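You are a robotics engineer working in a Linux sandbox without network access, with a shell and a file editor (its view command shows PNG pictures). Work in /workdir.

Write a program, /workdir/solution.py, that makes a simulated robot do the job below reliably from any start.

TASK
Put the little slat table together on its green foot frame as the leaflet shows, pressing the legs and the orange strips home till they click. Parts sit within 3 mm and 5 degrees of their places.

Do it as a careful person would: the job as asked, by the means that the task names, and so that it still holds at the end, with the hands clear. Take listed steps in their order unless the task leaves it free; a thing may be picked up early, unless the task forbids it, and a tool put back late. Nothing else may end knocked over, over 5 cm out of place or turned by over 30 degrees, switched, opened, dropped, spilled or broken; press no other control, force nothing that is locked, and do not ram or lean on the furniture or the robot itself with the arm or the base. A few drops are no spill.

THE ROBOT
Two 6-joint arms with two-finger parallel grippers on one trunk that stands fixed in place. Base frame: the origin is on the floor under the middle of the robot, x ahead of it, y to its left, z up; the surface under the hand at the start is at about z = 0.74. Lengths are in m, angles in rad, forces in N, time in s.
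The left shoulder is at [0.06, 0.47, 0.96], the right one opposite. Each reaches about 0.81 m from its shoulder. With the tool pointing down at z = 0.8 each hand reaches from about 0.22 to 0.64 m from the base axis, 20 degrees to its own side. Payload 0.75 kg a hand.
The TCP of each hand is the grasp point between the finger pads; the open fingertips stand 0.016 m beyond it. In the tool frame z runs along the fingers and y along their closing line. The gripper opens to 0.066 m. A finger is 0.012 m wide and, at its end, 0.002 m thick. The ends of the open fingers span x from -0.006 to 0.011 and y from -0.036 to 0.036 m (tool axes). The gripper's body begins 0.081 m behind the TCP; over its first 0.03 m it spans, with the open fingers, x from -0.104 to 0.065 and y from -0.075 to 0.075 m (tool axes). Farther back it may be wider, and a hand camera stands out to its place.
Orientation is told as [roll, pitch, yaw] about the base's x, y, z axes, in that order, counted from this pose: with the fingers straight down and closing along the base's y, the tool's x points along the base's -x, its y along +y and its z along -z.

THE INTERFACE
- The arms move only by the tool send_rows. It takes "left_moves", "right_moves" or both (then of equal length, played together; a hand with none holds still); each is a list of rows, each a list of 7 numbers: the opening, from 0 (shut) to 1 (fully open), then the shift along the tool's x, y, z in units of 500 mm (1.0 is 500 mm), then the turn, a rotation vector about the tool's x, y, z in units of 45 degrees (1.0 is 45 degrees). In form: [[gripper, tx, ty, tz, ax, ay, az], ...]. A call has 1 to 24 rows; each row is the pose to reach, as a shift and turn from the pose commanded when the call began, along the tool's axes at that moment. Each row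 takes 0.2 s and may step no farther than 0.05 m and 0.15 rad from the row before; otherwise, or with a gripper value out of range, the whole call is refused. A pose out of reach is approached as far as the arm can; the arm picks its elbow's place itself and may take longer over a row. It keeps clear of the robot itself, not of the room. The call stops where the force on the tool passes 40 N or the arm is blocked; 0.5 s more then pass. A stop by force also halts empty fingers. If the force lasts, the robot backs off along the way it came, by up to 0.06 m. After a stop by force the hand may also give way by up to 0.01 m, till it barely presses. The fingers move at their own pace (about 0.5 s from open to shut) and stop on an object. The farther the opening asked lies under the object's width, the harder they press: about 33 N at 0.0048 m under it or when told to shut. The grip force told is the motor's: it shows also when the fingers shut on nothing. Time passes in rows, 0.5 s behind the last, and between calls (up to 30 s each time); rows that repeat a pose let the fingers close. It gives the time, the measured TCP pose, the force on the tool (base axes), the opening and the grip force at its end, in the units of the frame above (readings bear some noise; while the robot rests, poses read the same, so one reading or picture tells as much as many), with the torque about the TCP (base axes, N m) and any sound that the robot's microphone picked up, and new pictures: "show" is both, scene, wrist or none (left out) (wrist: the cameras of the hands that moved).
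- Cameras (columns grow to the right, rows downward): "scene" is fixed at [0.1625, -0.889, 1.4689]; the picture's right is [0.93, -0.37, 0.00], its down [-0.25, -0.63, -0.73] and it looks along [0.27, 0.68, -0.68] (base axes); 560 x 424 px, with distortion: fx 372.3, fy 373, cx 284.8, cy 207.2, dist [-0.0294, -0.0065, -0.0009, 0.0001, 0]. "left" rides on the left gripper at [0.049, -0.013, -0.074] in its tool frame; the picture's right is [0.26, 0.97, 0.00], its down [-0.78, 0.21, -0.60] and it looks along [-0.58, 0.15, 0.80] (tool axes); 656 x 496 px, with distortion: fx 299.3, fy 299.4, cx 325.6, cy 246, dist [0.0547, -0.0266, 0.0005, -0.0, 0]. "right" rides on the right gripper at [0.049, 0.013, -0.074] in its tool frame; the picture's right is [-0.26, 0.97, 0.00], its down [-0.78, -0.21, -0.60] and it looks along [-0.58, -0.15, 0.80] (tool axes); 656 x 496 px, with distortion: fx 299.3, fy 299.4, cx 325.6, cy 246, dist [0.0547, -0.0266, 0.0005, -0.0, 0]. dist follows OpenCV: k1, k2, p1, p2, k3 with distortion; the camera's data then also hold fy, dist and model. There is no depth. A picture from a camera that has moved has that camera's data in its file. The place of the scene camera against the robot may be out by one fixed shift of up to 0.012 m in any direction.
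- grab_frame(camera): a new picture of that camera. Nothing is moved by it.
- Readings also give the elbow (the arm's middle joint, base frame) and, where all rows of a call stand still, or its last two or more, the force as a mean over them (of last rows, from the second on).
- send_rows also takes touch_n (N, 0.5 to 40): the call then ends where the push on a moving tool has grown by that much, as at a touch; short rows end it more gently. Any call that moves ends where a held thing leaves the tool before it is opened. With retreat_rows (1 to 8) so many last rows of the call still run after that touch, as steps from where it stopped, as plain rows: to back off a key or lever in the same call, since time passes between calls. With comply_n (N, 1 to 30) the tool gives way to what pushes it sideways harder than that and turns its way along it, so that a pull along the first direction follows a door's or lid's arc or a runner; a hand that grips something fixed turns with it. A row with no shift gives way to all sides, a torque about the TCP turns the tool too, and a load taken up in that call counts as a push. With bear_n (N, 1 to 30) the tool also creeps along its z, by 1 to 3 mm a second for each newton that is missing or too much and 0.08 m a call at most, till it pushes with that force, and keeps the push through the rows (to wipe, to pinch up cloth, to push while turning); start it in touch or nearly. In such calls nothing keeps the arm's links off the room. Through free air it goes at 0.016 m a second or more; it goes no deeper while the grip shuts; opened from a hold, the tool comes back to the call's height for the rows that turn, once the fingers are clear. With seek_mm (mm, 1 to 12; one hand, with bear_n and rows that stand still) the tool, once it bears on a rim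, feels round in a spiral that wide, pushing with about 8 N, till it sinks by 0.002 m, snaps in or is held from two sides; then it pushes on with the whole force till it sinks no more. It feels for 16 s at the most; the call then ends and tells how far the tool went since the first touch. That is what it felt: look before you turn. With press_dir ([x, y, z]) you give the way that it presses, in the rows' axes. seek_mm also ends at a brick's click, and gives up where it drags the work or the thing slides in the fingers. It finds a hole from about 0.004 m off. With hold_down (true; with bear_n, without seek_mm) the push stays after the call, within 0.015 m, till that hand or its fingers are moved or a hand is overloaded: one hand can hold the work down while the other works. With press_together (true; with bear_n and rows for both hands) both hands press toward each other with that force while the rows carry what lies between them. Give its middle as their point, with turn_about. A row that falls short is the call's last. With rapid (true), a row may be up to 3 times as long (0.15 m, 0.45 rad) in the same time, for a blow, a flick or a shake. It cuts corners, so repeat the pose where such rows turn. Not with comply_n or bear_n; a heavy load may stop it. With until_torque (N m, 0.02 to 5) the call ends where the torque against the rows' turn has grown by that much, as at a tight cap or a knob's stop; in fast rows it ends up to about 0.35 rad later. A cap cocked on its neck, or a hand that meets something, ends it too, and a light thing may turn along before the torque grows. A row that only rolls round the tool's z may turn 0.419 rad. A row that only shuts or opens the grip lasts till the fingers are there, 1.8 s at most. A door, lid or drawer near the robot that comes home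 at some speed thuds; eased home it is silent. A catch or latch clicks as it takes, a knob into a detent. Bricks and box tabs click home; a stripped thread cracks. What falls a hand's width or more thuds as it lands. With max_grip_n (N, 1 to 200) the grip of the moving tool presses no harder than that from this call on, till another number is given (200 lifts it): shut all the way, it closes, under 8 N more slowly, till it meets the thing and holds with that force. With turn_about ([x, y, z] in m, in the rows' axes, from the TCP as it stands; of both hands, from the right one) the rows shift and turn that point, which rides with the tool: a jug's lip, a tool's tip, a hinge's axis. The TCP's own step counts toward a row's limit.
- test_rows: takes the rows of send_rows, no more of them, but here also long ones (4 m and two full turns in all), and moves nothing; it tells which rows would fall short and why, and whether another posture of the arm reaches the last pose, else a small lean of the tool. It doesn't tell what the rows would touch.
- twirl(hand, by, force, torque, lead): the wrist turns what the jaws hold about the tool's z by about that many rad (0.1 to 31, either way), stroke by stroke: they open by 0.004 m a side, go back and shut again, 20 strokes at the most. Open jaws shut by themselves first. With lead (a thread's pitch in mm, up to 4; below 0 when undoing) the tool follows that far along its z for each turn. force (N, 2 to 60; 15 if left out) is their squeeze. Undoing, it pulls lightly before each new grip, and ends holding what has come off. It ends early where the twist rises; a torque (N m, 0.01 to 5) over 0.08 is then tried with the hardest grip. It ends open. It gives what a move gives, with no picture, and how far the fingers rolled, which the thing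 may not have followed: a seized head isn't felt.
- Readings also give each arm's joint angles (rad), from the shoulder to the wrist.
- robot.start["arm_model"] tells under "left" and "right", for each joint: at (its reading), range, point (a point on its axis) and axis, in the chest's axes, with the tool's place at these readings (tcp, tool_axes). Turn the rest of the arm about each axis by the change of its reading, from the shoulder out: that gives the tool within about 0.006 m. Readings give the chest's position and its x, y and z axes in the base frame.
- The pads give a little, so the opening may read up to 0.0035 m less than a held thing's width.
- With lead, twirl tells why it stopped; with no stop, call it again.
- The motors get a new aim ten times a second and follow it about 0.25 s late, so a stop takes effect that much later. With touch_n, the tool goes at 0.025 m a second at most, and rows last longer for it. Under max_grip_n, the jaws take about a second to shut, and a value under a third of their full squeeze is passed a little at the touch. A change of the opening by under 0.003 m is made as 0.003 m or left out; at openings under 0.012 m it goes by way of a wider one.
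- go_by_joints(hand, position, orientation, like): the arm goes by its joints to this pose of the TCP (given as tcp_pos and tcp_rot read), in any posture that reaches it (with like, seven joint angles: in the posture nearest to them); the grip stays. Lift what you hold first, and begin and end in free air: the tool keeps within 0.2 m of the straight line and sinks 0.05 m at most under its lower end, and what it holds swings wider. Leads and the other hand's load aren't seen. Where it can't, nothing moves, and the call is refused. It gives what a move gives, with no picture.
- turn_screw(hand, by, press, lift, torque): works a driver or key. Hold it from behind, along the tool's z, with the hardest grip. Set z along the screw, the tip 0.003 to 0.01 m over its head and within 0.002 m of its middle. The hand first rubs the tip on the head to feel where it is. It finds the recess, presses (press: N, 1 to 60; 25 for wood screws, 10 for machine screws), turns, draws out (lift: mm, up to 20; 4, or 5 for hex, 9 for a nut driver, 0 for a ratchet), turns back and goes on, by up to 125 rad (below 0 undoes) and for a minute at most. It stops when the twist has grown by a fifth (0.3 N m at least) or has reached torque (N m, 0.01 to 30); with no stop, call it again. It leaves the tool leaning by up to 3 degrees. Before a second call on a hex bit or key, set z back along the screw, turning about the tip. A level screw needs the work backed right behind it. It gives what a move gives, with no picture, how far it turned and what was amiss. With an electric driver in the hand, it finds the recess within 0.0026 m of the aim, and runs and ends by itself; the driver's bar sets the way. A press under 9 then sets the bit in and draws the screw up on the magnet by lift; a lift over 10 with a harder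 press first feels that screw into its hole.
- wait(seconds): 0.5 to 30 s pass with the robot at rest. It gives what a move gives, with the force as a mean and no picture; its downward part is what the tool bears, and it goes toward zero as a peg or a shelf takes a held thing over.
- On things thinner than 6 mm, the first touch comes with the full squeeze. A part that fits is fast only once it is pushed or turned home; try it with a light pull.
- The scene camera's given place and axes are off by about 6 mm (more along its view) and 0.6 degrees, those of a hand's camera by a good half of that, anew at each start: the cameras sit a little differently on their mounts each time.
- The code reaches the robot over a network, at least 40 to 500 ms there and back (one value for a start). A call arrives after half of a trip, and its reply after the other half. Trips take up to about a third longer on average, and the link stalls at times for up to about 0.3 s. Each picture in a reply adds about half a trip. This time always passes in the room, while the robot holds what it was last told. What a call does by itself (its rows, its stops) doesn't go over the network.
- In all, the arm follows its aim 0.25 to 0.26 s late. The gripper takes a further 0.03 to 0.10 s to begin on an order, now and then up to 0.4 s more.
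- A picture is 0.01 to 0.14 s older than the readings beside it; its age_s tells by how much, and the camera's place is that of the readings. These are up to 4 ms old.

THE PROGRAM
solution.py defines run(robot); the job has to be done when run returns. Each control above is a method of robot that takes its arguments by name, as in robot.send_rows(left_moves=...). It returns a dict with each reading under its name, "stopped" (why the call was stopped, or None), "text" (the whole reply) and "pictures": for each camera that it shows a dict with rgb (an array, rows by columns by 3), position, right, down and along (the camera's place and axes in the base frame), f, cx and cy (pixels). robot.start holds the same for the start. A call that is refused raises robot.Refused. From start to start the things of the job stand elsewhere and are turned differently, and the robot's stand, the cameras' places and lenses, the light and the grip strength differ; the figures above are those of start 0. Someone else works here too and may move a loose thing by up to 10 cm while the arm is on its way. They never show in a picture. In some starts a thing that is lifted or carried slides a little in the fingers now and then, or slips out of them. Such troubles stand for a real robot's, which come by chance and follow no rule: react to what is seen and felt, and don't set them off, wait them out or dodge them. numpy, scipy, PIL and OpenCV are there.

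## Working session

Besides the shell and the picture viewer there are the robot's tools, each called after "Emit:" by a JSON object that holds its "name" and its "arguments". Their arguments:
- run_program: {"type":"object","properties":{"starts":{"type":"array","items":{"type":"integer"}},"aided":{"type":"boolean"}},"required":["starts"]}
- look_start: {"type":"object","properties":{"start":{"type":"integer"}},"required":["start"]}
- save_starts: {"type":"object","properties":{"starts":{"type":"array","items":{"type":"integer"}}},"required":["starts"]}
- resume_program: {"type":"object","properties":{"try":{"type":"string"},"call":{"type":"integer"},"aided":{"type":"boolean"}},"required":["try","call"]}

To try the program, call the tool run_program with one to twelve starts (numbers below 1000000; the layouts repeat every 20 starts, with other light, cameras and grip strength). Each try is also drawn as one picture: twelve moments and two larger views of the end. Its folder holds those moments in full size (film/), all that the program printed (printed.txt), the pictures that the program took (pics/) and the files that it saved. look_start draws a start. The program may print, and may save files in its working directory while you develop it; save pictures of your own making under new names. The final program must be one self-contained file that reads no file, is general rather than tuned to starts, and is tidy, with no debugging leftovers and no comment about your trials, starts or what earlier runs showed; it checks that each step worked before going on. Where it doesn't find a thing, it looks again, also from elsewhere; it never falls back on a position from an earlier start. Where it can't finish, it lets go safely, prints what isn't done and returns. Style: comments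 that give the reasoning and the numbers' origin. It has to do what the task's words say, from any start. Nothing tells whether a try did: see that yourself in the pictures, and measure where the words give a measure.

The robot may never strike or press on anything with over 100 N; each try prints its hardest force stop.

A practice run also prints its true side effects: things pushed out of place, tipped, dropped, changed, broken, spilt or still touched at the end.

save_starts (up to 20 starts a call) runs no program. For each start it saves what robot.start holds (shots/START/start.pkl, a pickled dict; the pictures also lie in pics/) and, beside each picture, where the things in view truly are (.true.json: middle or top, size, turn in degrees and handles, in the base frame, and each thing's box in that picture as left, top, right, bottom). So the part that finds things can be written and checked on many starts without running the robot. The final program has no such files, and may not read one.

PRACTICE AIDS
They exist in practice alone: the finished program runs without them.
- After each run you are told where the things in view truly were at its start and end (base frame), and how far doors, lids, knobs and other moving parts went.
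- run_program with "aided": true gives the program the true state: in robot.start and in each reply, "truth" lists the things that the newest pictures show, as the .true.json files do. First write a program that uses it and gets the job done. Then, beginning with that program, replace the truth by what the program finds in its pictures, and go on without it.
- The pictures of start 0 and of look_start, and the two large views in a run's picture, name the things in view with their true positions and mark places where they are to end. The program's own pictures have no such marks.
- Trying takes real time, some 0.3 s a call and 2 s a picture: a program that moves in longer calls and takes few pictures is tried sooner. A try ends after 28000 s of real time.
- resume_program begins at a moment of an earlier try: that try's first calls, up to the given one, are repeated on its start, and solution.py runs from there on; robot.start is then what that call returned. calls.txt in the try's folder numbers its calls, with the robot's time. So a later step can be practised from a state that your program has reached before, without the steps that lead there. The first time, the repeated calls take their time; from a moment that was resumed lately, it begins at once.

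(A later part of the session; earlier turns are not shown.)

View /workdir/v/a.png

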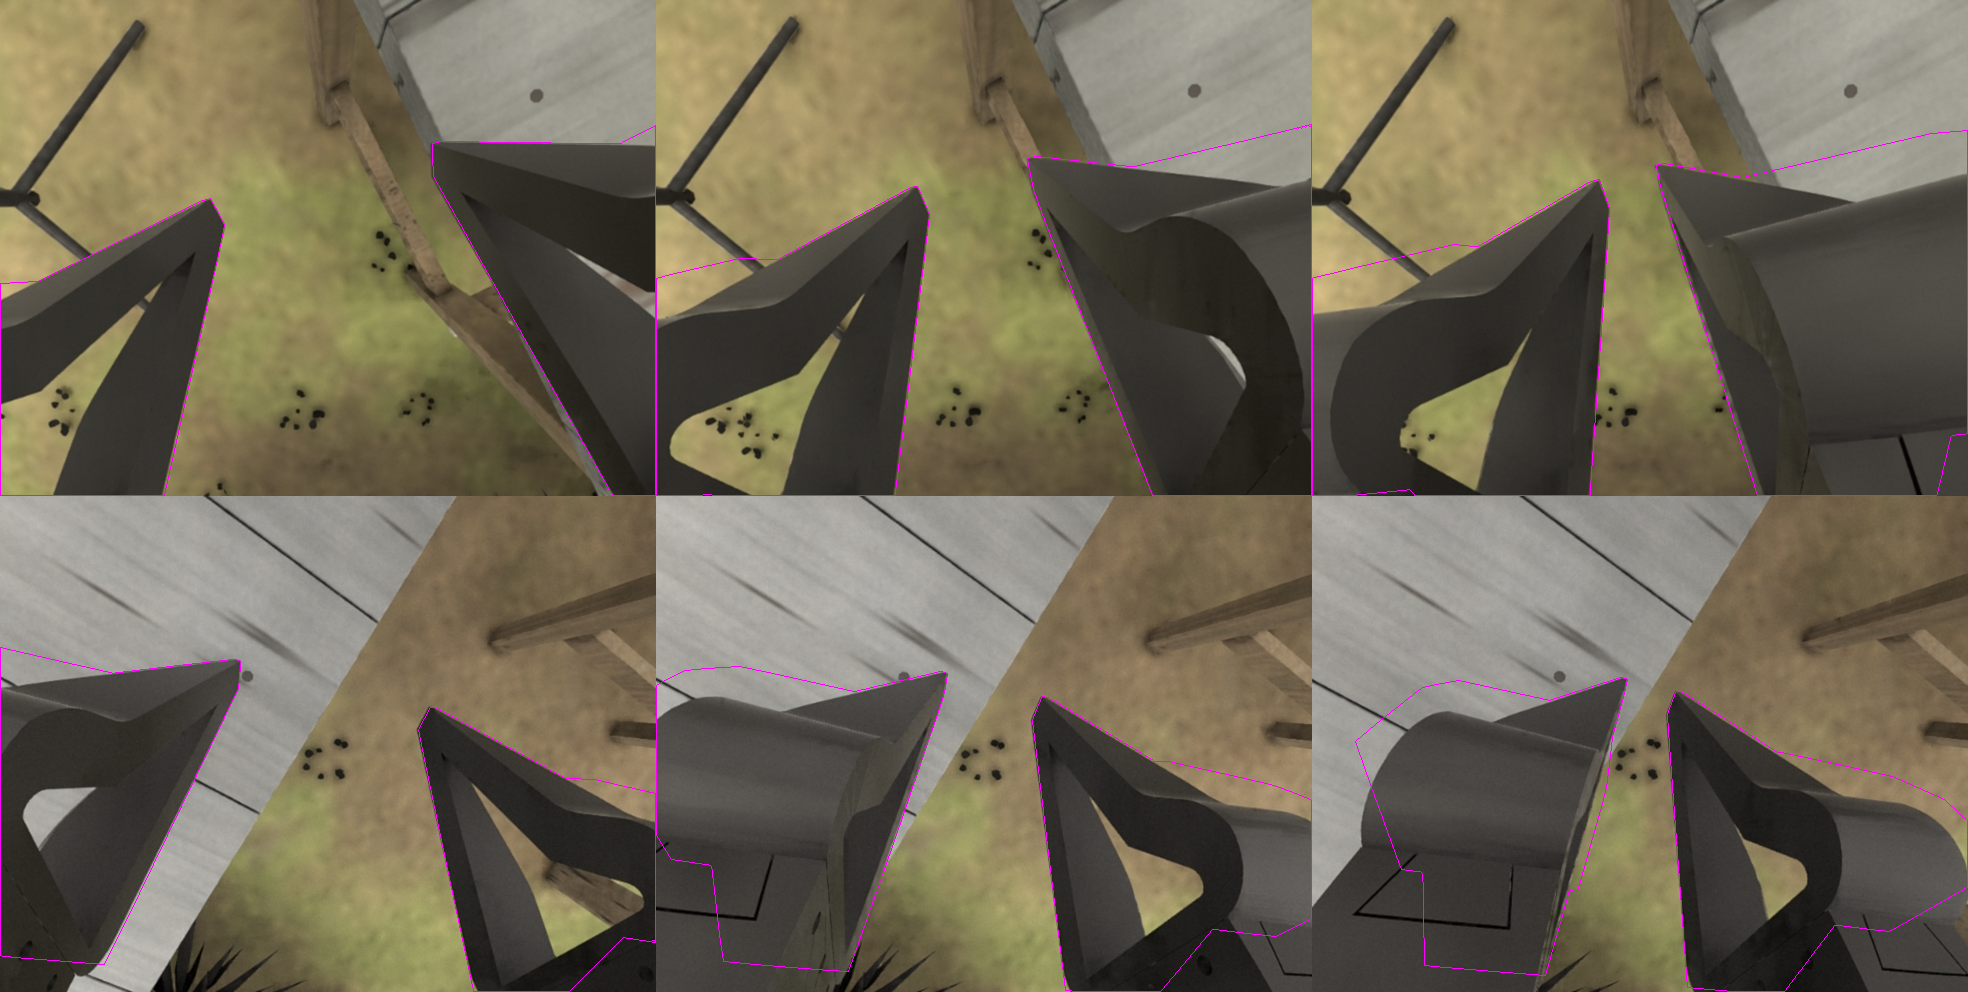

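```bash
cd /workdir; ls -la . dev runs; wc -l dev/*.py
```

```text
.:
total 40
drwxr-xr-x  8 agent agent 4096 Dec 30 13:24 .
drwxr-xr-x 22 root  root  4096 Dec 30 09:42 ..
drwxr-xr-x  2 agent agent 4096 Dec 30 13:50 dev
drwxr-xr-x  2 agent agent 4096 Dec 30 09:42 pics
drwxr-xr-x 10 agent agent 4096 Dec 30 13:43 runs
drwxr-xr-x 22 agent agent 4096 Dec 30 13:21 shots
-rw-r--r--  1 agent agent 4551 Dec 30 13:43 solution.py
drwxr-xr-x  3 agent agent 4096 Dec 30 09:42 start0
drwxr-xr-x  2 agent agent 4096 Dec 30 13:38 v

dev:
total 116
drwxr-xr-x 2 agent agent 4096 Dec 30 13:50 .
drwxr-xr-x 8 agent agent 4096 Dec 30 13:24 ..
-rw-r--r-- 1 agent agent  781 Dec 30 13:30 a2.py
-rw-r--r-- 1 agent agent  578 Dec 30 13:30 a2b.py
-rw-r--r-- 1 agent agent  978 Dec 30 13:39 a3.py
-rw-r--r-- 1 agent agent 1329 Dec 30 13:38 a4.py
-rw-r--r-- 1 agent agent 1637 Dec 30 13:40 a5.py
-rw-r--r-- 1 agent agent 1938 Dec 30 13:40 a6.py
-rw-r--r-- 1 agent agent  574 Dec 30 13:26 crop.py
-rw-r--r-- 1 agent agent 3099 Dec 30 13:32 dims.py
-rw-r--r-- 1 agent agent 1029 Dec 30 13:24 e1.py
-rw-r--r-- 1 agent agent  848 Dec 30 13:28 e2.py
-rw-r--r-- 1 agent agent 1694 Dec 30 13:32 e3.py
-rw-r--r-- 1 agent agent 1686 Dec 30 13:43 e4.py
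-rw-r--r-- 1 agent agent 4075 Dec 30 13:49 fing.pkl
-rw-r--r-- 1 agent agent 1482 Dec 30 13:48 fing.py
-rw-r--r-- 1 agent agent 4466 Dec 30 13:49 fing2.py
-rw-r--r-- 1 agent agent 1769 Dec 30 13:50 fing3.py
-rw-r--r-- 1 agent agent 1106 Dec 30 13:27 kin0.py
-rw-r--r-- 1 agent agent  858 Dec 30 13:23 lay.py
-rw-r--r-- 1 agent agent 2865 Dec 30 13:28 lib0.py
-rw-r--r-- 1 agent agent  562 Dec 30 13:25 mm.py
-rw-r--r-- 1 agent agent  928 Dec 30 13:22 mont.py
-rw-r--r-- 1 agent agent 1353 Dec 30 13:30 plot.py
-rw-r--r-- 1 agent agent 7457 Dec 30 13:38 vis0.py
-rw-r--r-- 1 agent agent 4607 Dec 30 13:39 vis1.py

runs:
total 40
drwxr-xr-x 10 agent agent 4096 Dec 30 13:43 .
drwxr-xr-x  8 agent agent 4096 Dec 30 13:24 ..
drwxr-xr-x  3 agent agent 4096 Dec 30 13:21 002_start1
drwxr-xr-x  4 agent agent 4096 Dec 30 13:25 003_start0
drwxr-xr-x  4 agent agent 4096 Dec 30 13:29 004_start0
drwxr-xr-x  4 agent agent 4096 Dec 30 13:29 004_start20
drwxr-xr-x  4 agent agent 4096 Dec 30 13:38 005_start19
drwxr-xr-x  4 agent agent 4096 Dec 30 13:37 005_start9
drwxr-xr-x  4 agent agent 4096 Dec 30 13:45 006_start16
drwxr-xr-x  4 agent agent 4096 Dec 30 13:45 006_start19
   13 dev/a2.py
    8 dev/a2b.py
   18 dev/a3.py
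   19 dev/a4.py
   27 dev/a5.py
   27 dev/a6.py
   10 dev/crop.py
   53 dev/dims.py
   16 dev/e1.py
   20 dev/e2.py
   34 dev/e3.py
   31 dev/e4.py
   26 dev/fing.py
   71 dev/fing2.py
   29 dev/fing3.py
   23 dev/kin0.py
   12 dev/lay.py
   58 dev/lib0.py
   12 dev/mm.py
   17 dev/mont.py
   23 dev/plot.py
  127 dev/vis0.py
   72 dev/vis1.py
  746 total
```

```bash
cd /workdir; cat dev/lib0.py; cat dev/vis0.py
```

```text
import numpy as np, cv2, pickle, time
from scipy.spatial.transform import Rotation as Rot
R0=np.diag([-1.,1,-1])
def rpy2R(r): return Rot.from_euler('xyz',r).as_matrix()@R0
def T_(R,p):
    T=np.eye(4);T[:3,:3]=R;T[:3,3]=p;return T
def pose(p,rpy): return T_(rpy2R(rpy),p)
LOG=[]
class Arm:
    def __init__(s,robot,side):
        s.robot=robot;s.side=side;s.r=robot.start;s.cmd=s.meas();s.g=1.0
    def meas(s): return pose(s.r[s.side+'_tcp_pos'],s.r[s.side+'_tcp_rot'])
    def row(s,T,g):
        D=np.linalg.inv(s.cmd)@T
        return [float(g)]+list(map(float,D[:3,3]/0.5))+list(map(float,Rot.from_matrix(D[:3,:3]).as_rotvec()/(np.pi/4)))
    def go(s,T,g=None,step=0.03,astep=0.12,hold=0,show='none',**kw):
        if g is None: g=s.g
        A=s.cmd.copy()
        rv=Rot.from_matrix(A[:3,:3].T@T[:3,:3]).as_rotvec()
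        n=int(max(1,np.ceil(np.linalg.norm(T[:3,3]-A[:3,3])/step),np.ceil(np.linalg.norm(rv)/astep)))
        Ts=[T_(A[:3,:3]@Rot.from_rotvec(rv*(i/n)).as_matrix(),A[:3,3]+(T[:3,3]-A[:3,3])*i/n) for i in range(1,n+1)]+[T]*hold
        return s.play(Ts,g,show,**kw)
    def play(s,Ts,g,show='none',**kw):
        while Ts:
            part,Ts=Ts[:24],Ts[24:]
            s.r=s.robot.send_rows(**{s.side+'_moves':[s.row(t,g) for t in part]},show=show if not Ts else 'none',**kw)
            s.cmd=part[-1].copy();s.g=g
            LOG.append((s.side,s.cmd.copy(),s.r))
            if s.r['stopped']:
                print('STOPPED',s.r['stopped']);break
        return s.r
    def err(s):
        M=s.meas()
        return np.round((M[:3,3]-s.cmd[:3,3])*1000,1),np.round(np.degrees(Rot.from_matrix(M[:3,:3]@s.cmd[:3,:3].T).as_rotvec()),2)
def save():
    pickle.dump(LOG,open('log.pkl','wb'))
def Rz(a): c,s=np.cos(a),np.sin(a); return np.array([[c,-s,0],[s,c,0],[0,0,1.]])
def Ry(a): c,s=np.cos(a),np.sin(a); return np.array([[c,0,s],[0,1.,0],[-s,0,c]])
def Rx(a): c,s=np.cos(a),np.sin(a); return np.array([[1.,0,0],[0,c,-s],[0,s,c]])
SH={'left':np.array([0.06,0.47,0.96]),'right':np.array([0.06,-0.47,0.96])}
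UP=np.array([0.05955,0,0.3]);FORE=0.3;HAND=0.1997
def fk(side,q):
    R1=Rz(q[0])@Ry(q[1]);R2=R1@Ry(q[2]);R=R2@Rz(q[3])@Ry(q[4])@Rz(q[5])
    return T_(R,SH[side]+R1@UP+R2[:,2]*FORE+R[:,2]*HAND)
def ik(side,T):
    w=T[:3,3]-HAND*T[:3,2]-SH[side]
    q0=np.arctan2(w[1],w[0]);r=np.hypot(w[0],w[1]);d=np.linalg.norm(w)
    a=np.linalg.norm(UP);b=np.arctan2(UP[0],UP[2])
    c=(d*d-a*a-FORE**2)/(2*a*FORE)
    if abs(c)>1: return None
    e=np.arccos(c)
    q1=np.arctan2(r,w[2])-np.arctan2(FORE*np.sin(e),a+FORE*np.cos(e))-b
    q2=e+b
    M=(Rz(q0)@Ry(q1+q2)).T@T[:3,:3]
    return np.array([q0,q1,q2,np.arctan2(M[1,2],M[0,2]),np.arccos(np.clip(M[2,2],-1,1)),np.arctan2(M[2,1],-M[2,0])])
def joints(side,r):
    q=np.array(r[side+'_joint angles'])[[0,1,3,4,5,6]]
    return q*([1,1,1,1,1,1] if side=='right' else [-1,1,1,-1,1,-1])
import numpy as np, cv2, json
from scipy.spatial.transform import Rotation as Rot
from scipy.ndimage import map_coordinates
from lib0 import T_,Rz,Ry,Rx
def inv(T):
    return T_(T[:3,:3].T,-T[:3,:3].T@T[:3,3])
def ap(T,P): return np.asarray(P)@T[:3,:3].T+T[:3,3]
def twist(x): return T_(Rot.from_rotvec(x[3:6]).as_matrix(),x[:3])
class Pic:
    def __init__(s,d):
        s.rgb=d['rgb'].astype(np.float32);s.f=np.array([d['f'],d.get('fy',d['f'])]);s.c=np.array([d['cx'],d['cy']]);s.k=np.array(d.get('dist',np.zeros(5)),float)
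        R=np.c_[d['right'],d['down'],d['along']];u,_,v=np.linalg.svd(R)
        s.T=T_(u@v,d['position']);s.h,s.w=s.rgb.shape[:2]
    def proj(s,P):
        z=np.maximum(P[...,2],1e-3);x=np.clip(P[...,0]/z,-1.6,1.6);y=np.clip(P[...,1]/z,-1.6,1.6);r=x*x+y*y;k=s.k
        rr=np.minimum(r,2.2)
        g=1+rr*(k[0]+rr*(k[1]+rr*k[4]))
        return np.stack([x*g+2*k[2]*x*y+k[3]*(r+2*x*x),y*g+k[2]*(r+2*y*y)+2*k[3]*x*y],-1)*s.f+s.c
    def ray(s,uv):
        K=np.array([[s.f[0],0,s.c[0]],[0,s.f[1],s.c[1]],[0,0,1]])
        p=cv2.undistortPoints(np.asarray(uv,float).reshape(-1,1,2),K,s.k).reshape(-1,2)
        return np.c_[p,np.ones(len(p))]
    def samp(s,uv):
        return cv2.remap(s.rgb,uv[...,0].astype(np.float32),uv[...,1].astype(np.float32),cv2.INTER_LINEAR,borderMode=cv2.BORDER_REPLICATE)
def loadpic(f):
    d=json.load(open(f[:-4]+'.json'));d['rgb']=cv2.imread(f)[:,:,::-1]
    return Pic(d)
# primitives: ('box',lo,hi,round,cue) ('cyl',x,y,r,z0,z1,cue) ('ring',x,y,r,z,cue)
G={'cr':0.3}
def outline(prims,eye,step=0.003,N=None):
    P=[];Tn=[];O=[];C=[];V=[]
    def add(p,t,o,c,v=True):
        n=len(p);P.append(p);Tn.append(np.broadcast_to(t,(n,3)));O.append(np.broadcast_to(o,(n,3)));C.extend([c]*n);V.append(np.broadcast_to(v,n))
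    I=np.eye(3)
    for pr in prims:
        if pr[0]=='box':
            _,lo,hi,rd,cue=pr;b=np.array([lo,hi],float)
            for a in range(3):
                i,j=(a+1)%3,(a+2)%3
                n=max(3,int(round((hi[a]-lo[a])/step/3))*3) if N is None else (40 if hi[a]-lo[a]>0.1 else 8)
                for si in(0,1):
                    for sj in (0,1):
                        fi=(eye[i]-b[si,i])*(2*si-1)>-rd*0;fj=(eye[j]-b[sj,j])*(2*sj-1)>0
                        p=np.zeros((n,3));p[:,a]=np.linspace(lo[a]+.002,hi[a]-.002,n);p[:,i]=b[si,i];p[:,j]=b[sj,j]
                        o=I[i]*(2*si-1)+I[j]*(2*sj-1)
                        m=np.cross(I[a],p[0]-eye);m/=np.linalg.norm(m);m*=np.sign(m@o)
                        topedge=(i==2 and si==1) or (j==2 and sj==1)
                        if fi and fj and topedge:
                            add(p-rd*o*G['cr'],I[a],o*[1,1,-1],'crease',True)
                        else: add(p-rd*o+rd*m,I[a],o,cue if topedge or a==2 else cue+'_low',fi!=fj)
        elif pr[0]=='cyl':
            _,x,y,r,z0,z1,cue=pr;d=eye[:2]-[x,y];D=np.hypot(*d);a0=np.arctan2(d[1],d[0]);al=np.arccos(min(1,r/D))
            for sg in(-1,1):
                o=np.array([np.cos(a0+sg*al),np.sin(a0+sg*al),0]);z=np.linspace(z0,z1,10)[1:-1]
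                add(np.array([x,y,0])+r*o+z[:,None]*I[2],I[2],o,cue,D>r*1.5)
            a=a0+np.linspace(al,2*np.pi-al,16);o=np.c_[np.cos(a),np.sin(a),0*a]
            add(np.array([x,y,z1])+r*o,np.cross(I[2],o),o,cue)
            a=a0+np.linspace(-al,al,12);o=np.c_[np.cos(a),np.sin(a),0*a]
            add(np.array([x,y,z0])+r*o,np.cross(I[2],o),o,cue+'_foot',D>r*1.5)
        elif pr[0]=='ring':
            _,x,y,r,z,cue=pr;a=np.arange(20)*np.pi/10;o=np.c_[np.cos(a),np.sin(a),0*a]
            add(np.array([x,y,z])+r*o,np.cross(I[2],o),o,cue)
    return np.vstack(P),np.vstack(Tn),np.vstack(O),np.array(C),np.concatenate(V)
def hidden(prims,eye,P,pad=-0.0003):
    D=P-eye;h=np.zeros(len(P),bool);D=np.where(np.abs(D)<1e-9,1e-9,D)
    for pr in prims:
        if pr[0]=='box':
            m=pad-pr[3]*0.5
            a=(np.array(pr[1])-m-eye)/D;b=(np.array(pr[2])+m-eye)/D
            t0=np.minimum(a,b).max(1);t1=np.maximum(a,b).min(1)
        elif pr[0]=='cyl':
            _,x,y,r,z0,z1,cue=pr;e=eye[:2]-[x,y];A=(D[:,:2]**2).sum(1);B=D[:,:2]@e;q=B*B-A*(e@e-(r+pad)**2);s=np.sqrt(np.maximum(q,0))
            a=(z0-pad-eye[2])/D[:,2];b=(z1+pad-eye[2])/D[:,2]
            t0=np.maximum((-B-s)/A,np.minimum(a,b));t1=np.minimum((-B+s)/A,np.maximum(a,b))
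        else: continue
        h|=(t0<t1)&(t0<1)&(t1>0)
    return h
def green(c): return np.clip(((c[...,1]-np.maximum(c[...,0],c[...,2]*0.9))/(c[...,1]+12)-0.08)/0.2,0,1)
def warm(c): return np.clip(((c[...,0]-c[...,2])/(c[...,0]+15)-0.12)/0.2,0,1)
def lum(c): return np.log(c.mean(-1)+10)
CUES={'green':green,'warm':warm,'nongreen':lambda c:1-green(c),'dark':lambda c:-lum(c)*1.5-green(c),'bright':lambda c:lum(c)*1.5,'hole':lambda c:-lum(c),
 'dark_foot':lambda c:1-green(c),'green_low':green,'warm_low':warm,'crease':lambda c:lum(c)*2,'bore':lambda c:-lum(c)}
def measure(pic,uv,n,cue,R,anyedge=False):
    s=np.arange(-R-4,R+4.01,0.5)
    prof=pic.samp(uv[:,None]+s[None,:,None]*n[:,None])
    t=np.c_[-n[:,1],n[:,0]]
    prof=(prof*2+pic.samp((uv+t)[:,None]+s[None,:,None]*n[:,None])+pic.samp((uv-t)[:,None]+s[None,:,None]*n[:,None]))/4
    sc=np.zeros(prof.shape[:2],np.float32)
    for c in set(cue):
        if c in CUES: sc[cue==c]=CUES[c](prof[cue==c])
    k=np.array([1,1,1,1,.5,0,-.5,-1,-1,-1,-1],np.float32)/4.5
    st=cv2.filter2D(sc,-1,k[None],borderType=cv2.BORDER_REPLICATE)[:,8:-8];ss=s[8:-8]
    i=np.argmax(st*np.exp(-0.5*(ss/R)**2),1);r=np.arange(len(i));strength=st[r,i]
    W=prof[r[:,None],i[:,None]+8+np.arange(-6,7)]
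    a=W[:,:2].mean(1);b=W[:,-2:].mean(1);d=a-b
    fr=np.clip(((W-b[:,None])*d[:,None]).sum(-1)/((d*d).sum(-1)[:,None]+1e-6),-.1,1.1)
    off=ss[i]+(fr[:,2:-2].sum(1)-4.5)*0.5
    return off,strength
def normals(pic,T,P,Tn,O):
    Pc=ap(T,P);uv=pic.proj(Pc);t=pic.proj(ap(T,P+Tn*1e-4))-uv;t/=np.linalg.norm(t,axis=1,keepdims=True)+1e-12
    n=np.c_[-t[:,1],t[:,0]];o=pic.proj(ap(T,P+O*1e-4))-uv
    return uv,n*np.sign((n*o).sum(1))[:,None],Pc
def observe(pic,prims,T,R,mask=None,N=None):
    eye=inv(T)[:3,3];P,Tn,O,C,V=outline(prims,eye,N=N)
    uv,n,Pc=normals(pic,T,P,Tn,O)
    ok=V&~hidden(prims,eye,P)&(Pc[:,2]>0.02)&(uv>4).all(1)&(uv<[pic.w-5,pic.h-5]).all(1)&np.isin(C,list(CUES))
    if mask is not None: ok&=~mask[np.clip(uv[:,1],0,pic.h-1).astype(int),np.clip(uv[:,0],0,pic.w-1).astype(int)]
    idx=np.flatnonzero(ok)
    off,st=measure(pic,uv[idx],n[idx],C[idx],R)
    g=st>0.25
    return idx[g],(uv[idx]+off[:,None]*n[idx])[g],n[idx][g],P[idx][g],eye,len(idx)
def fit(pic,prims,T,Rs=(30,20,12,8,5,3,3,2),mask=None):
    for R in Rs:
        idx,m,n,P,eye,tot=observe(pic,prims,T,R,mask)
        for it in range(4):
            res=lambda x:((pic.proj(ap(T@twist(x),P))-m)*n).sum(1)
            r=res(np.zeros(6));J=np.stack([(res(e*1e-6)-r)/1e-6 for e in np.eye(6)],1)
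            w=1/(1+(r/(R*0.3))**2)
            H=J.T@(J*w[:,None])+np.diag([1/.02**2]*3+[1/.05**2]*3)*R*R
            T=T@twist(-np.linalg.solve(H,J.T@(w*r)))
    return T,np.median(np.abs(r)),(np.abs(r)<1).sum(),tot
def draw(pic,items,sc=2):
    im=cv2.resize(pic.rgb[:,:,::-1].astype(np.uint8),None,fx=sc,fy=sc,interpolation=cv2.INTER_CUBIC)
    for prims,T in items:
        eye=inv(T)[:3,3];P,Tn,O,C,V=outline(prims,eye);Pc=ap(T,P);ok=V&~hidden(prims,eye,P)&(Pc[:,2]>0.01)
        for u in pic.proj(Pc[ok]): cv2.circle(im,tuple(np.round(((u+.5)*sc-.5)*8).astype(int)),8,(255,0,255),-1,cv2.LINE_AA,3)
    return im
```

```bash
cd /workdir; cat dev/vis1.py; cat dev/dims.py; cat dev/e4.py
```

```text
from vis0 import *
def frame(d):
    p=[('box',(-d['sx'],-d['cw'],0),(d['sx'],d['cw'],d['bt']),d['rd'],'green')]
    for sx in(-1,1):
        p.append(('box',(sx*d['sx']-d['bw'],-d['bl'],0),(sx*d['sx']+d['bw'],d['bl'],d['bt']),d['rd'],'green'))
        for sy in(-1,1):
            p.append(('cyl',sx*d['sx'],sy*d['sy'],d['sr'],d['bt'],d['sh'],'dark'));p.append(('ring',sx*d['sx'],sy*d['sy'],d['br'],d['bz'],'bore'))
    return p
DF=dict(sx=.095,sy=.068,cw=.011,ct=.012,bw=.013,bl=.1,bt=.012,rd=.002,sr=.012,sh=.034,br=.0087,bz=.034)
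SCALE={'crease':0.003,'bore':0.0015,'dark':0.002,'dark_foot':0.004,'hole':0.003,'bright':0.002}
def candidates(pic,uv,n,cue,R,K=3):
    s=np.arange(-R-4,R+4.01,0.5);t=np.c_[-n[:,1],n[:,0]]*0.8
    line=s[None,:,None]*n[:,None]
    prof=(pic.samp(uv[:,None]+line)+pic.samp((uv+t)[:,None]+line)+pic.samp((uv-t)[:,None]+line))/3
    sc=np.zeros(prof.shape[:2],np.float32)
    for c in set(cue): sc[cue==c]=CUES[c](prof[cue==c])
    f=lambda a,k:cv2.filter2D(a,-1,np.array([k],np.float32),borderType=cv2.BORDER_REPLICATE)
    st=f(sc,np.array([1,1,1,1,0,0,0,-1,-1,-1,-1])/4)
    g=np.linalg.norm(f(prof,np.array([-1,-2,-1.5,0,1.5,2,1])/4.5),axis=-1)
    a,b,c=g[:,6:-8],g[:,7:-7],g[:,8:-6]
    peak=(b>a)&(b>=c)&(b>4)
    off=s[7:-7]+0.5*np.clip(0.5*(a-c)/np.minimum(a-2*b+c,-1e-6),-.5,.5)
    q=np.where(peak,np.clip(st[:,7:-7]/0.5,0,1)*b/(b+8),0)
    i=np.argsort(-q*np.exp(-0.5*(off/R)**2),1)[:,:K];r=np.arange(len(i))[:,None]
    return off[r,i],q[r,i]
def samples(pic,prims,T,mask=None,N=None,step=0.003):
    eye=inv(T)[:3,3];P,Tn,O,C,V=outline(prims,eye,step,N=N)
    uv,n,Pc=normals(pic,T,P,Tn,O)
    ok=V&(~hidden(prims,eye,P)|(C=='bore'))&(Pc[:,2]>0.02)&(uv>4).all(1)&(uv<[pic.w-5,pic.h-5]).all(1)&np.isin(C,list(CUES))
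    if mask is not None: ok&=~mask[np.clip(uv[:,1],0,pic.h-1).astype(int),np.clip(uv[:,0],0,pic.w-1).astype(int)]
    idx=np.flatnonzero(ok)
    lim=np.array([SCALE.get(c,1) for c in C[idx]])*pic.f[0]/Pc[idx,2]
    return idx,P[idx],uv[idx],n[idx],C[idx],eye,lim
def observe(pic,prims,T,R,mask=None,N=None):
    idx,P,uv,n,C,eye,lim=samples(pic,prims,T,mask,N)
    off,q=candidates(pic,uv,n,C,R)
    i=np.argmax(q/(1+(off/1.0)**2),1);r=np.arange(len(i));off=off[r,i];g=(q[r,i]>0.2)&(np.abs(off)<R)&~np.char.endswith(C,'_low')
    return idx[g],(uv+off[:,None]*n)[g],n[g],P[g],eye,len(idx),C[g]
def fit(pic,prims,T,Rs=(24,12,6,3,2),mask=None):
    for R in Rs:
        idx,P,uv,n,C,eye,lim=samples(pic,prims,T,mask)
        if len(idx)<10: return T,9,0,1
        off,q=candidates(pic,uv,n,C,R);q=q*(np.maximum(lim,2)>=R*0.9)[:,None];ar=np.arange(len(P))
        if R<10: q=q*~np.char.endswith(C,'_low')[:,None]
        for sg in (0.6*R,0.45*R,0.3*R,0.2*R,0.2*R):
            res=lambda x:((pic.proj(ap(T@twist(x),P))-uv)*n).sum(1)
            r=res(np.zeros(6));J=np.stack([(res(e*1e-6)-r)/1e-6 for e in np.eye(6)],1)
            rr=r[:,None]-off;W=q/(1+(rr/sg)**2)**2;i=W.argmax(1);r=rr[ar,i];w=W[ar,i]
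            H=J.T@(J*w[:,None])+np.diag([1/.02**2]*3+[1/.05**2]*3)*R*R
            T=T@twist(-np.linalg.solve(H,J.T@(w*r)))
    g=q[ar,i]>.2
    return T,np.median(np.abs(r[g])) if g.any() else 9,((np.abs(r)<1)&g).sum(),(~np.char.endswith(C,'_low')).sum()
def coarse(pic,prims,T,mask,cue='green',span=0.06,step=0.006,yaws=(-.15,-.07,0,.07,.15),zs=(-.02,0,.02),top=4):
    img=CUES[cue](pic.rgb).astype(np.float32);val=np.ones_like(img)
    if mask is not None: val[mask]=0
    img=cv2.GaussianBlur((img-.5)*val,(0,0),3)
    eye=inv(T)[:3,3];P,Tn,O,C,V=outline([p for p in prims if p[0]=='box'],eye,0.01);ok=V&~hidden(prims,eye,P)&(C!='crease')
    P,O=P[ok],O[ok].copy();O[:,2]=0;Q=np.vstack([P-O*.008,P+O*.008]);sg=np.r_[np.ones(len(P)),-np.ones(len(P))]
    g=np.arange(-span,span+1e-6,step);G=np.array([[x,y,z] for x in g for y in g for z in zs]);out=[]
    for a in yaws:
        Pc=ap(T,(Q@Rz(a).T)[None]+G[:,None]);uv=pic.proj(Pc).astype(np.float32)
        v=cv2.remap(img,uv[...,0],uv[...,1],cv2.INTER_LINEAR);sc=np.minimum(v[:,:len(P)],.5).sum(1)-v[:,len(P):].sum(1)+0.5*(v[:,:len(P)].sum(1))
        out+=[(sc[i],a,G[i]) for i in np.argsort(-sc)[:10]]
    out.sort(key=lambda o:-o[0]);res=[]
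    for o in out:
        if all(np.linalg.norm(o[2]-p[2])+abs(o[1]-p[1])*.1>0.02 for p in res): res.append(o)
    return [T@T_(Rz(a),g) for s,a,g in res[:top]]
def fmask(side):
    m=np.zeros((496,656),np.uint8)
    a=np.array([[0,310],[215,200],[245,232],[190,496],[0,496]]);b=np.array([[408,150],[656,170],[656,496],[560,496],[408,198]])
    for p in(a,b): cv2.fillPoly(m,[p],1)
    return (m if side=='right' else m[:,::-1]).astype(bool)
import sys;sys.path.insert(0,'dev')
from vis0 import *
from scipy.optimize import least_squares
def frame(d):
    p=[('box',(-d['sx'],-d['cw'],0),(d['sx'],d['cw'],d['ct']),d['rd'],'green')]
    for sx in(-1,1):
        p.append(('box',(sx*d['sx']-d['bw'],-d['bl'],0),(sx*d['sx']+d['bw'],d['bl'],d['bt']),d['rd'],'green'))
        for sy in(-1,1):
            p.append(('cyl',sx*d['sx'],sy*d['sy'],d['sr'],d['bt'],d['sh'],'dark'))
    return p
DF=dict(sx=.095,sy=.075,cw=.011,ct=.01,bw=.013,bl=.1,bt=.01,rd=.001,sr=.013,sh=.034)
def bundle(pics,Ts,model,d,free,masks,rounds=4,intr=False):
    for rnd in range(rounds):
        obs=[observe(p,model(d),T,4 if rnd<2 else 2,m,N=1) for p,T,m in zip(pics,Ts,masks)]
        def res(x):
            dd=dict(d);dd.update({k:d[k]+x[i] for i,k in enumerate(free)});pr=model(dd);out=[]
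            for j,(p,T,o) in enumerate(zip(pics,Ts,obs)):
                P=outline(pr,o[4],N=1)[0][o[0]];y=x[len(free)+4+6*j:][:6]
                uv=p.proj(ap(T@twist(y),P));k=x[len(free):]*1000
                if intr: uv=(uv-p.c)*(1+k[0]*1e-3)+p.c+k[1:3]
                out.append(((uv-o[1])*o[2]).sum(1)+k[3])
            return np.concatenate(out)
        n=len(free)+4+6*len(pics)
        x=np.zeros(n)
        for it in range(2):
            r=res(x);J=np.zeros((len(r),n));own=np.concatenate([np.full(len(o[0]),j) for j,o in enumerate(obs)])
            for i in range(len(free)+4): J[:,i]=(res(x+np.eye(n)[i]*1e-7)-r)/1e-7
            for a in range(6):
                e=np.zeros(n);e[len(free)+4+a::6]=1e-7;g=(res(x+e)-r)/1e-7
                J[np.arange(len(r)),len(free)+4+6*own+a]=g
            dx=np.zeros(n)
            for k in range(6):
                w=1/(1+((r+J@dx)/0.4)**2)
                H=J.T@(J*w[:,None])+np.eye(n)*1e3;dx=-np.linalg.solve(H,J.T@(w*r))
            x+=dx
        d=dict(d);d.update({k:d[k]+x[i] for i,k in enumerate(free)})
        Ts=[T@twist(x[len(free)+4+6*j:][:6]) for j,T in enumerate(Ts)]
    print({k:round(float(v)*1000,2) for k,v in d.items()},'intr f(1e-3),cx,cy,bias',np.round(x[len(free):][:4]*1000,2),'med',np.median(np.abs(r)))
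    return d,Ts
def fmask(side):
    m=np.zeros((496,656),np.uint8)
    a=np.array([[0,310],[215,203],[242,232],[185,496],[0,496]]);b=np.array([[412,152],[656,175],[656,496],[565,496],[412,195]])
    for p in(a,b): cv2.fillPoly(m,[p],1)
    return (m if side=='right' else m[:,::-1]).astype(bool)
if __name__=='__main__':
    W=T_(Rz(np.radians(13)),[.511,-.075,.74]);pics=[];Ts=[]
    for n in [0,2,4,8,10,12,5]:
        p=loadpic(f'runs/003_start0/pics/{n:03d}_right.png' if n else 'shots/0/pics/000_right.png');T0=inv(p.T)@W
        T,e,k,tot=fit(p,frame(DF),T0,mask=fmask('right'));D=W@inv(T)
        print(n,e,k,tot,np.round((D[:3,3]-p.T[:3,3])*1000,1),np.round(np.degrees(Rot.from_matrix(D[:3,:3]@p.T[:3,:3].T).as_rotvec()),2))
        pics.append(p);Ts.append(T)
    d,Ts=bundle(pics,Ts,frame,DF,['sy','cw','ct','bw','bl','bt','rd','sr','sh'],[fmask('right')]*len(pics),rounds=5)
    cv2.imwrite('v/a.png',np.hstack([draw(pics[i],[(frame(d),Ts[i])])[:,200:1200] for i in (3,5)]))
def run(robot):
    tr=robot.start['truth'];print(tr)
    get=lambda n:[t for t in tr if t['name']==n]
    R=Arm(robot,'right');L=Arm(robot,'left')
    L.go(pose([0.33,0.5,1.02],[0,0,0]))
    R.go(pose([0.45,-0.62,0.98],[0,0,0]))
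    R.go(pose([0.5,-0.68,0.84],[0,0.5,-0.3]))
    L.go(pose([0.5,0.66,0.95],[0,0.5,0.3]))
    L.go(pose([0.5,0.66,0.84],[0,0.5,0.3]))
    for A in (R,L):
        for g in (1,0.75,0.5,0.25,0.0):
            A.go(A.cmd,g=g,hold=3,show='wrist')
        A.go(A.cmd,g=1,hold=2)
        T=A.cmd.copy();T[2,3]=0.95;A.go(T)
    def view(A,c,h,yaw,pitch,back):
        Rm=Rz(yaw)@Ry(pitch)@R0
        T=T_(Rm,np.array(c)+[-back*np.cos(yaw),-back*np.sin(yaw),h])
        q=ik(A.side,T)
        if q is None or q[2]<.5 or q[1]>1.15: print('skip');return
        U=A.cmd.copy();U[2,3]=0.92;V=T.copy();V[2,3]=0.92
        if ik(A.side,V) is None or ik(A.side,V)[2]<.4: print('skip');return
        A.go(U);A.go(V);A.go(T,show='wrist',hold=1)
    c=get('pegged rail')[1]['centre']
    for h,yaw,p,b in [(.09,0,.3,.0),(.07,0,.2,.05),(.10,1.2,.3,.02),(.10,-1.0,.3,.02),(.06,.2,0,.07),(.12,.6,.1,.05)]: view(R,c,h,yaw,p,b)
    c=get('keeper strip')[1]['centre']
    for h,yaw,p,b in [(.09,0,.3,.0),(.07,0,.2,.05),(.10,1.2,.3,.02),(.10,-1.0,.3,.02)]: view(R,c,h,yaw,p,b)
    c=np.mean([t['centre'] for t in get('table leg')],0)
    for h,yaw,p,b in [(.09,0,0,.05),(.09,0.3,-.2,.1),(.10,1.0,0,.06),(.10,-0.6,0,.06),(.08,0,-.4,.1),(.1,.4,.2,.04)]: view(R,c,h,yaw,p,b)
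    c=np.mean([t['centre'] for t in get('pale slat')],0)
    for h,yaw,p,b in [(.09,0,.3,.0),(.07,0,.2,.05),(.12,1.2,.3,.02),(.12,-1.0,.3,.02),(.06,.2,0,.07),(.15,-.5,.2,.03)]: view(L,c,h,yaw,p,b)
    save()
```

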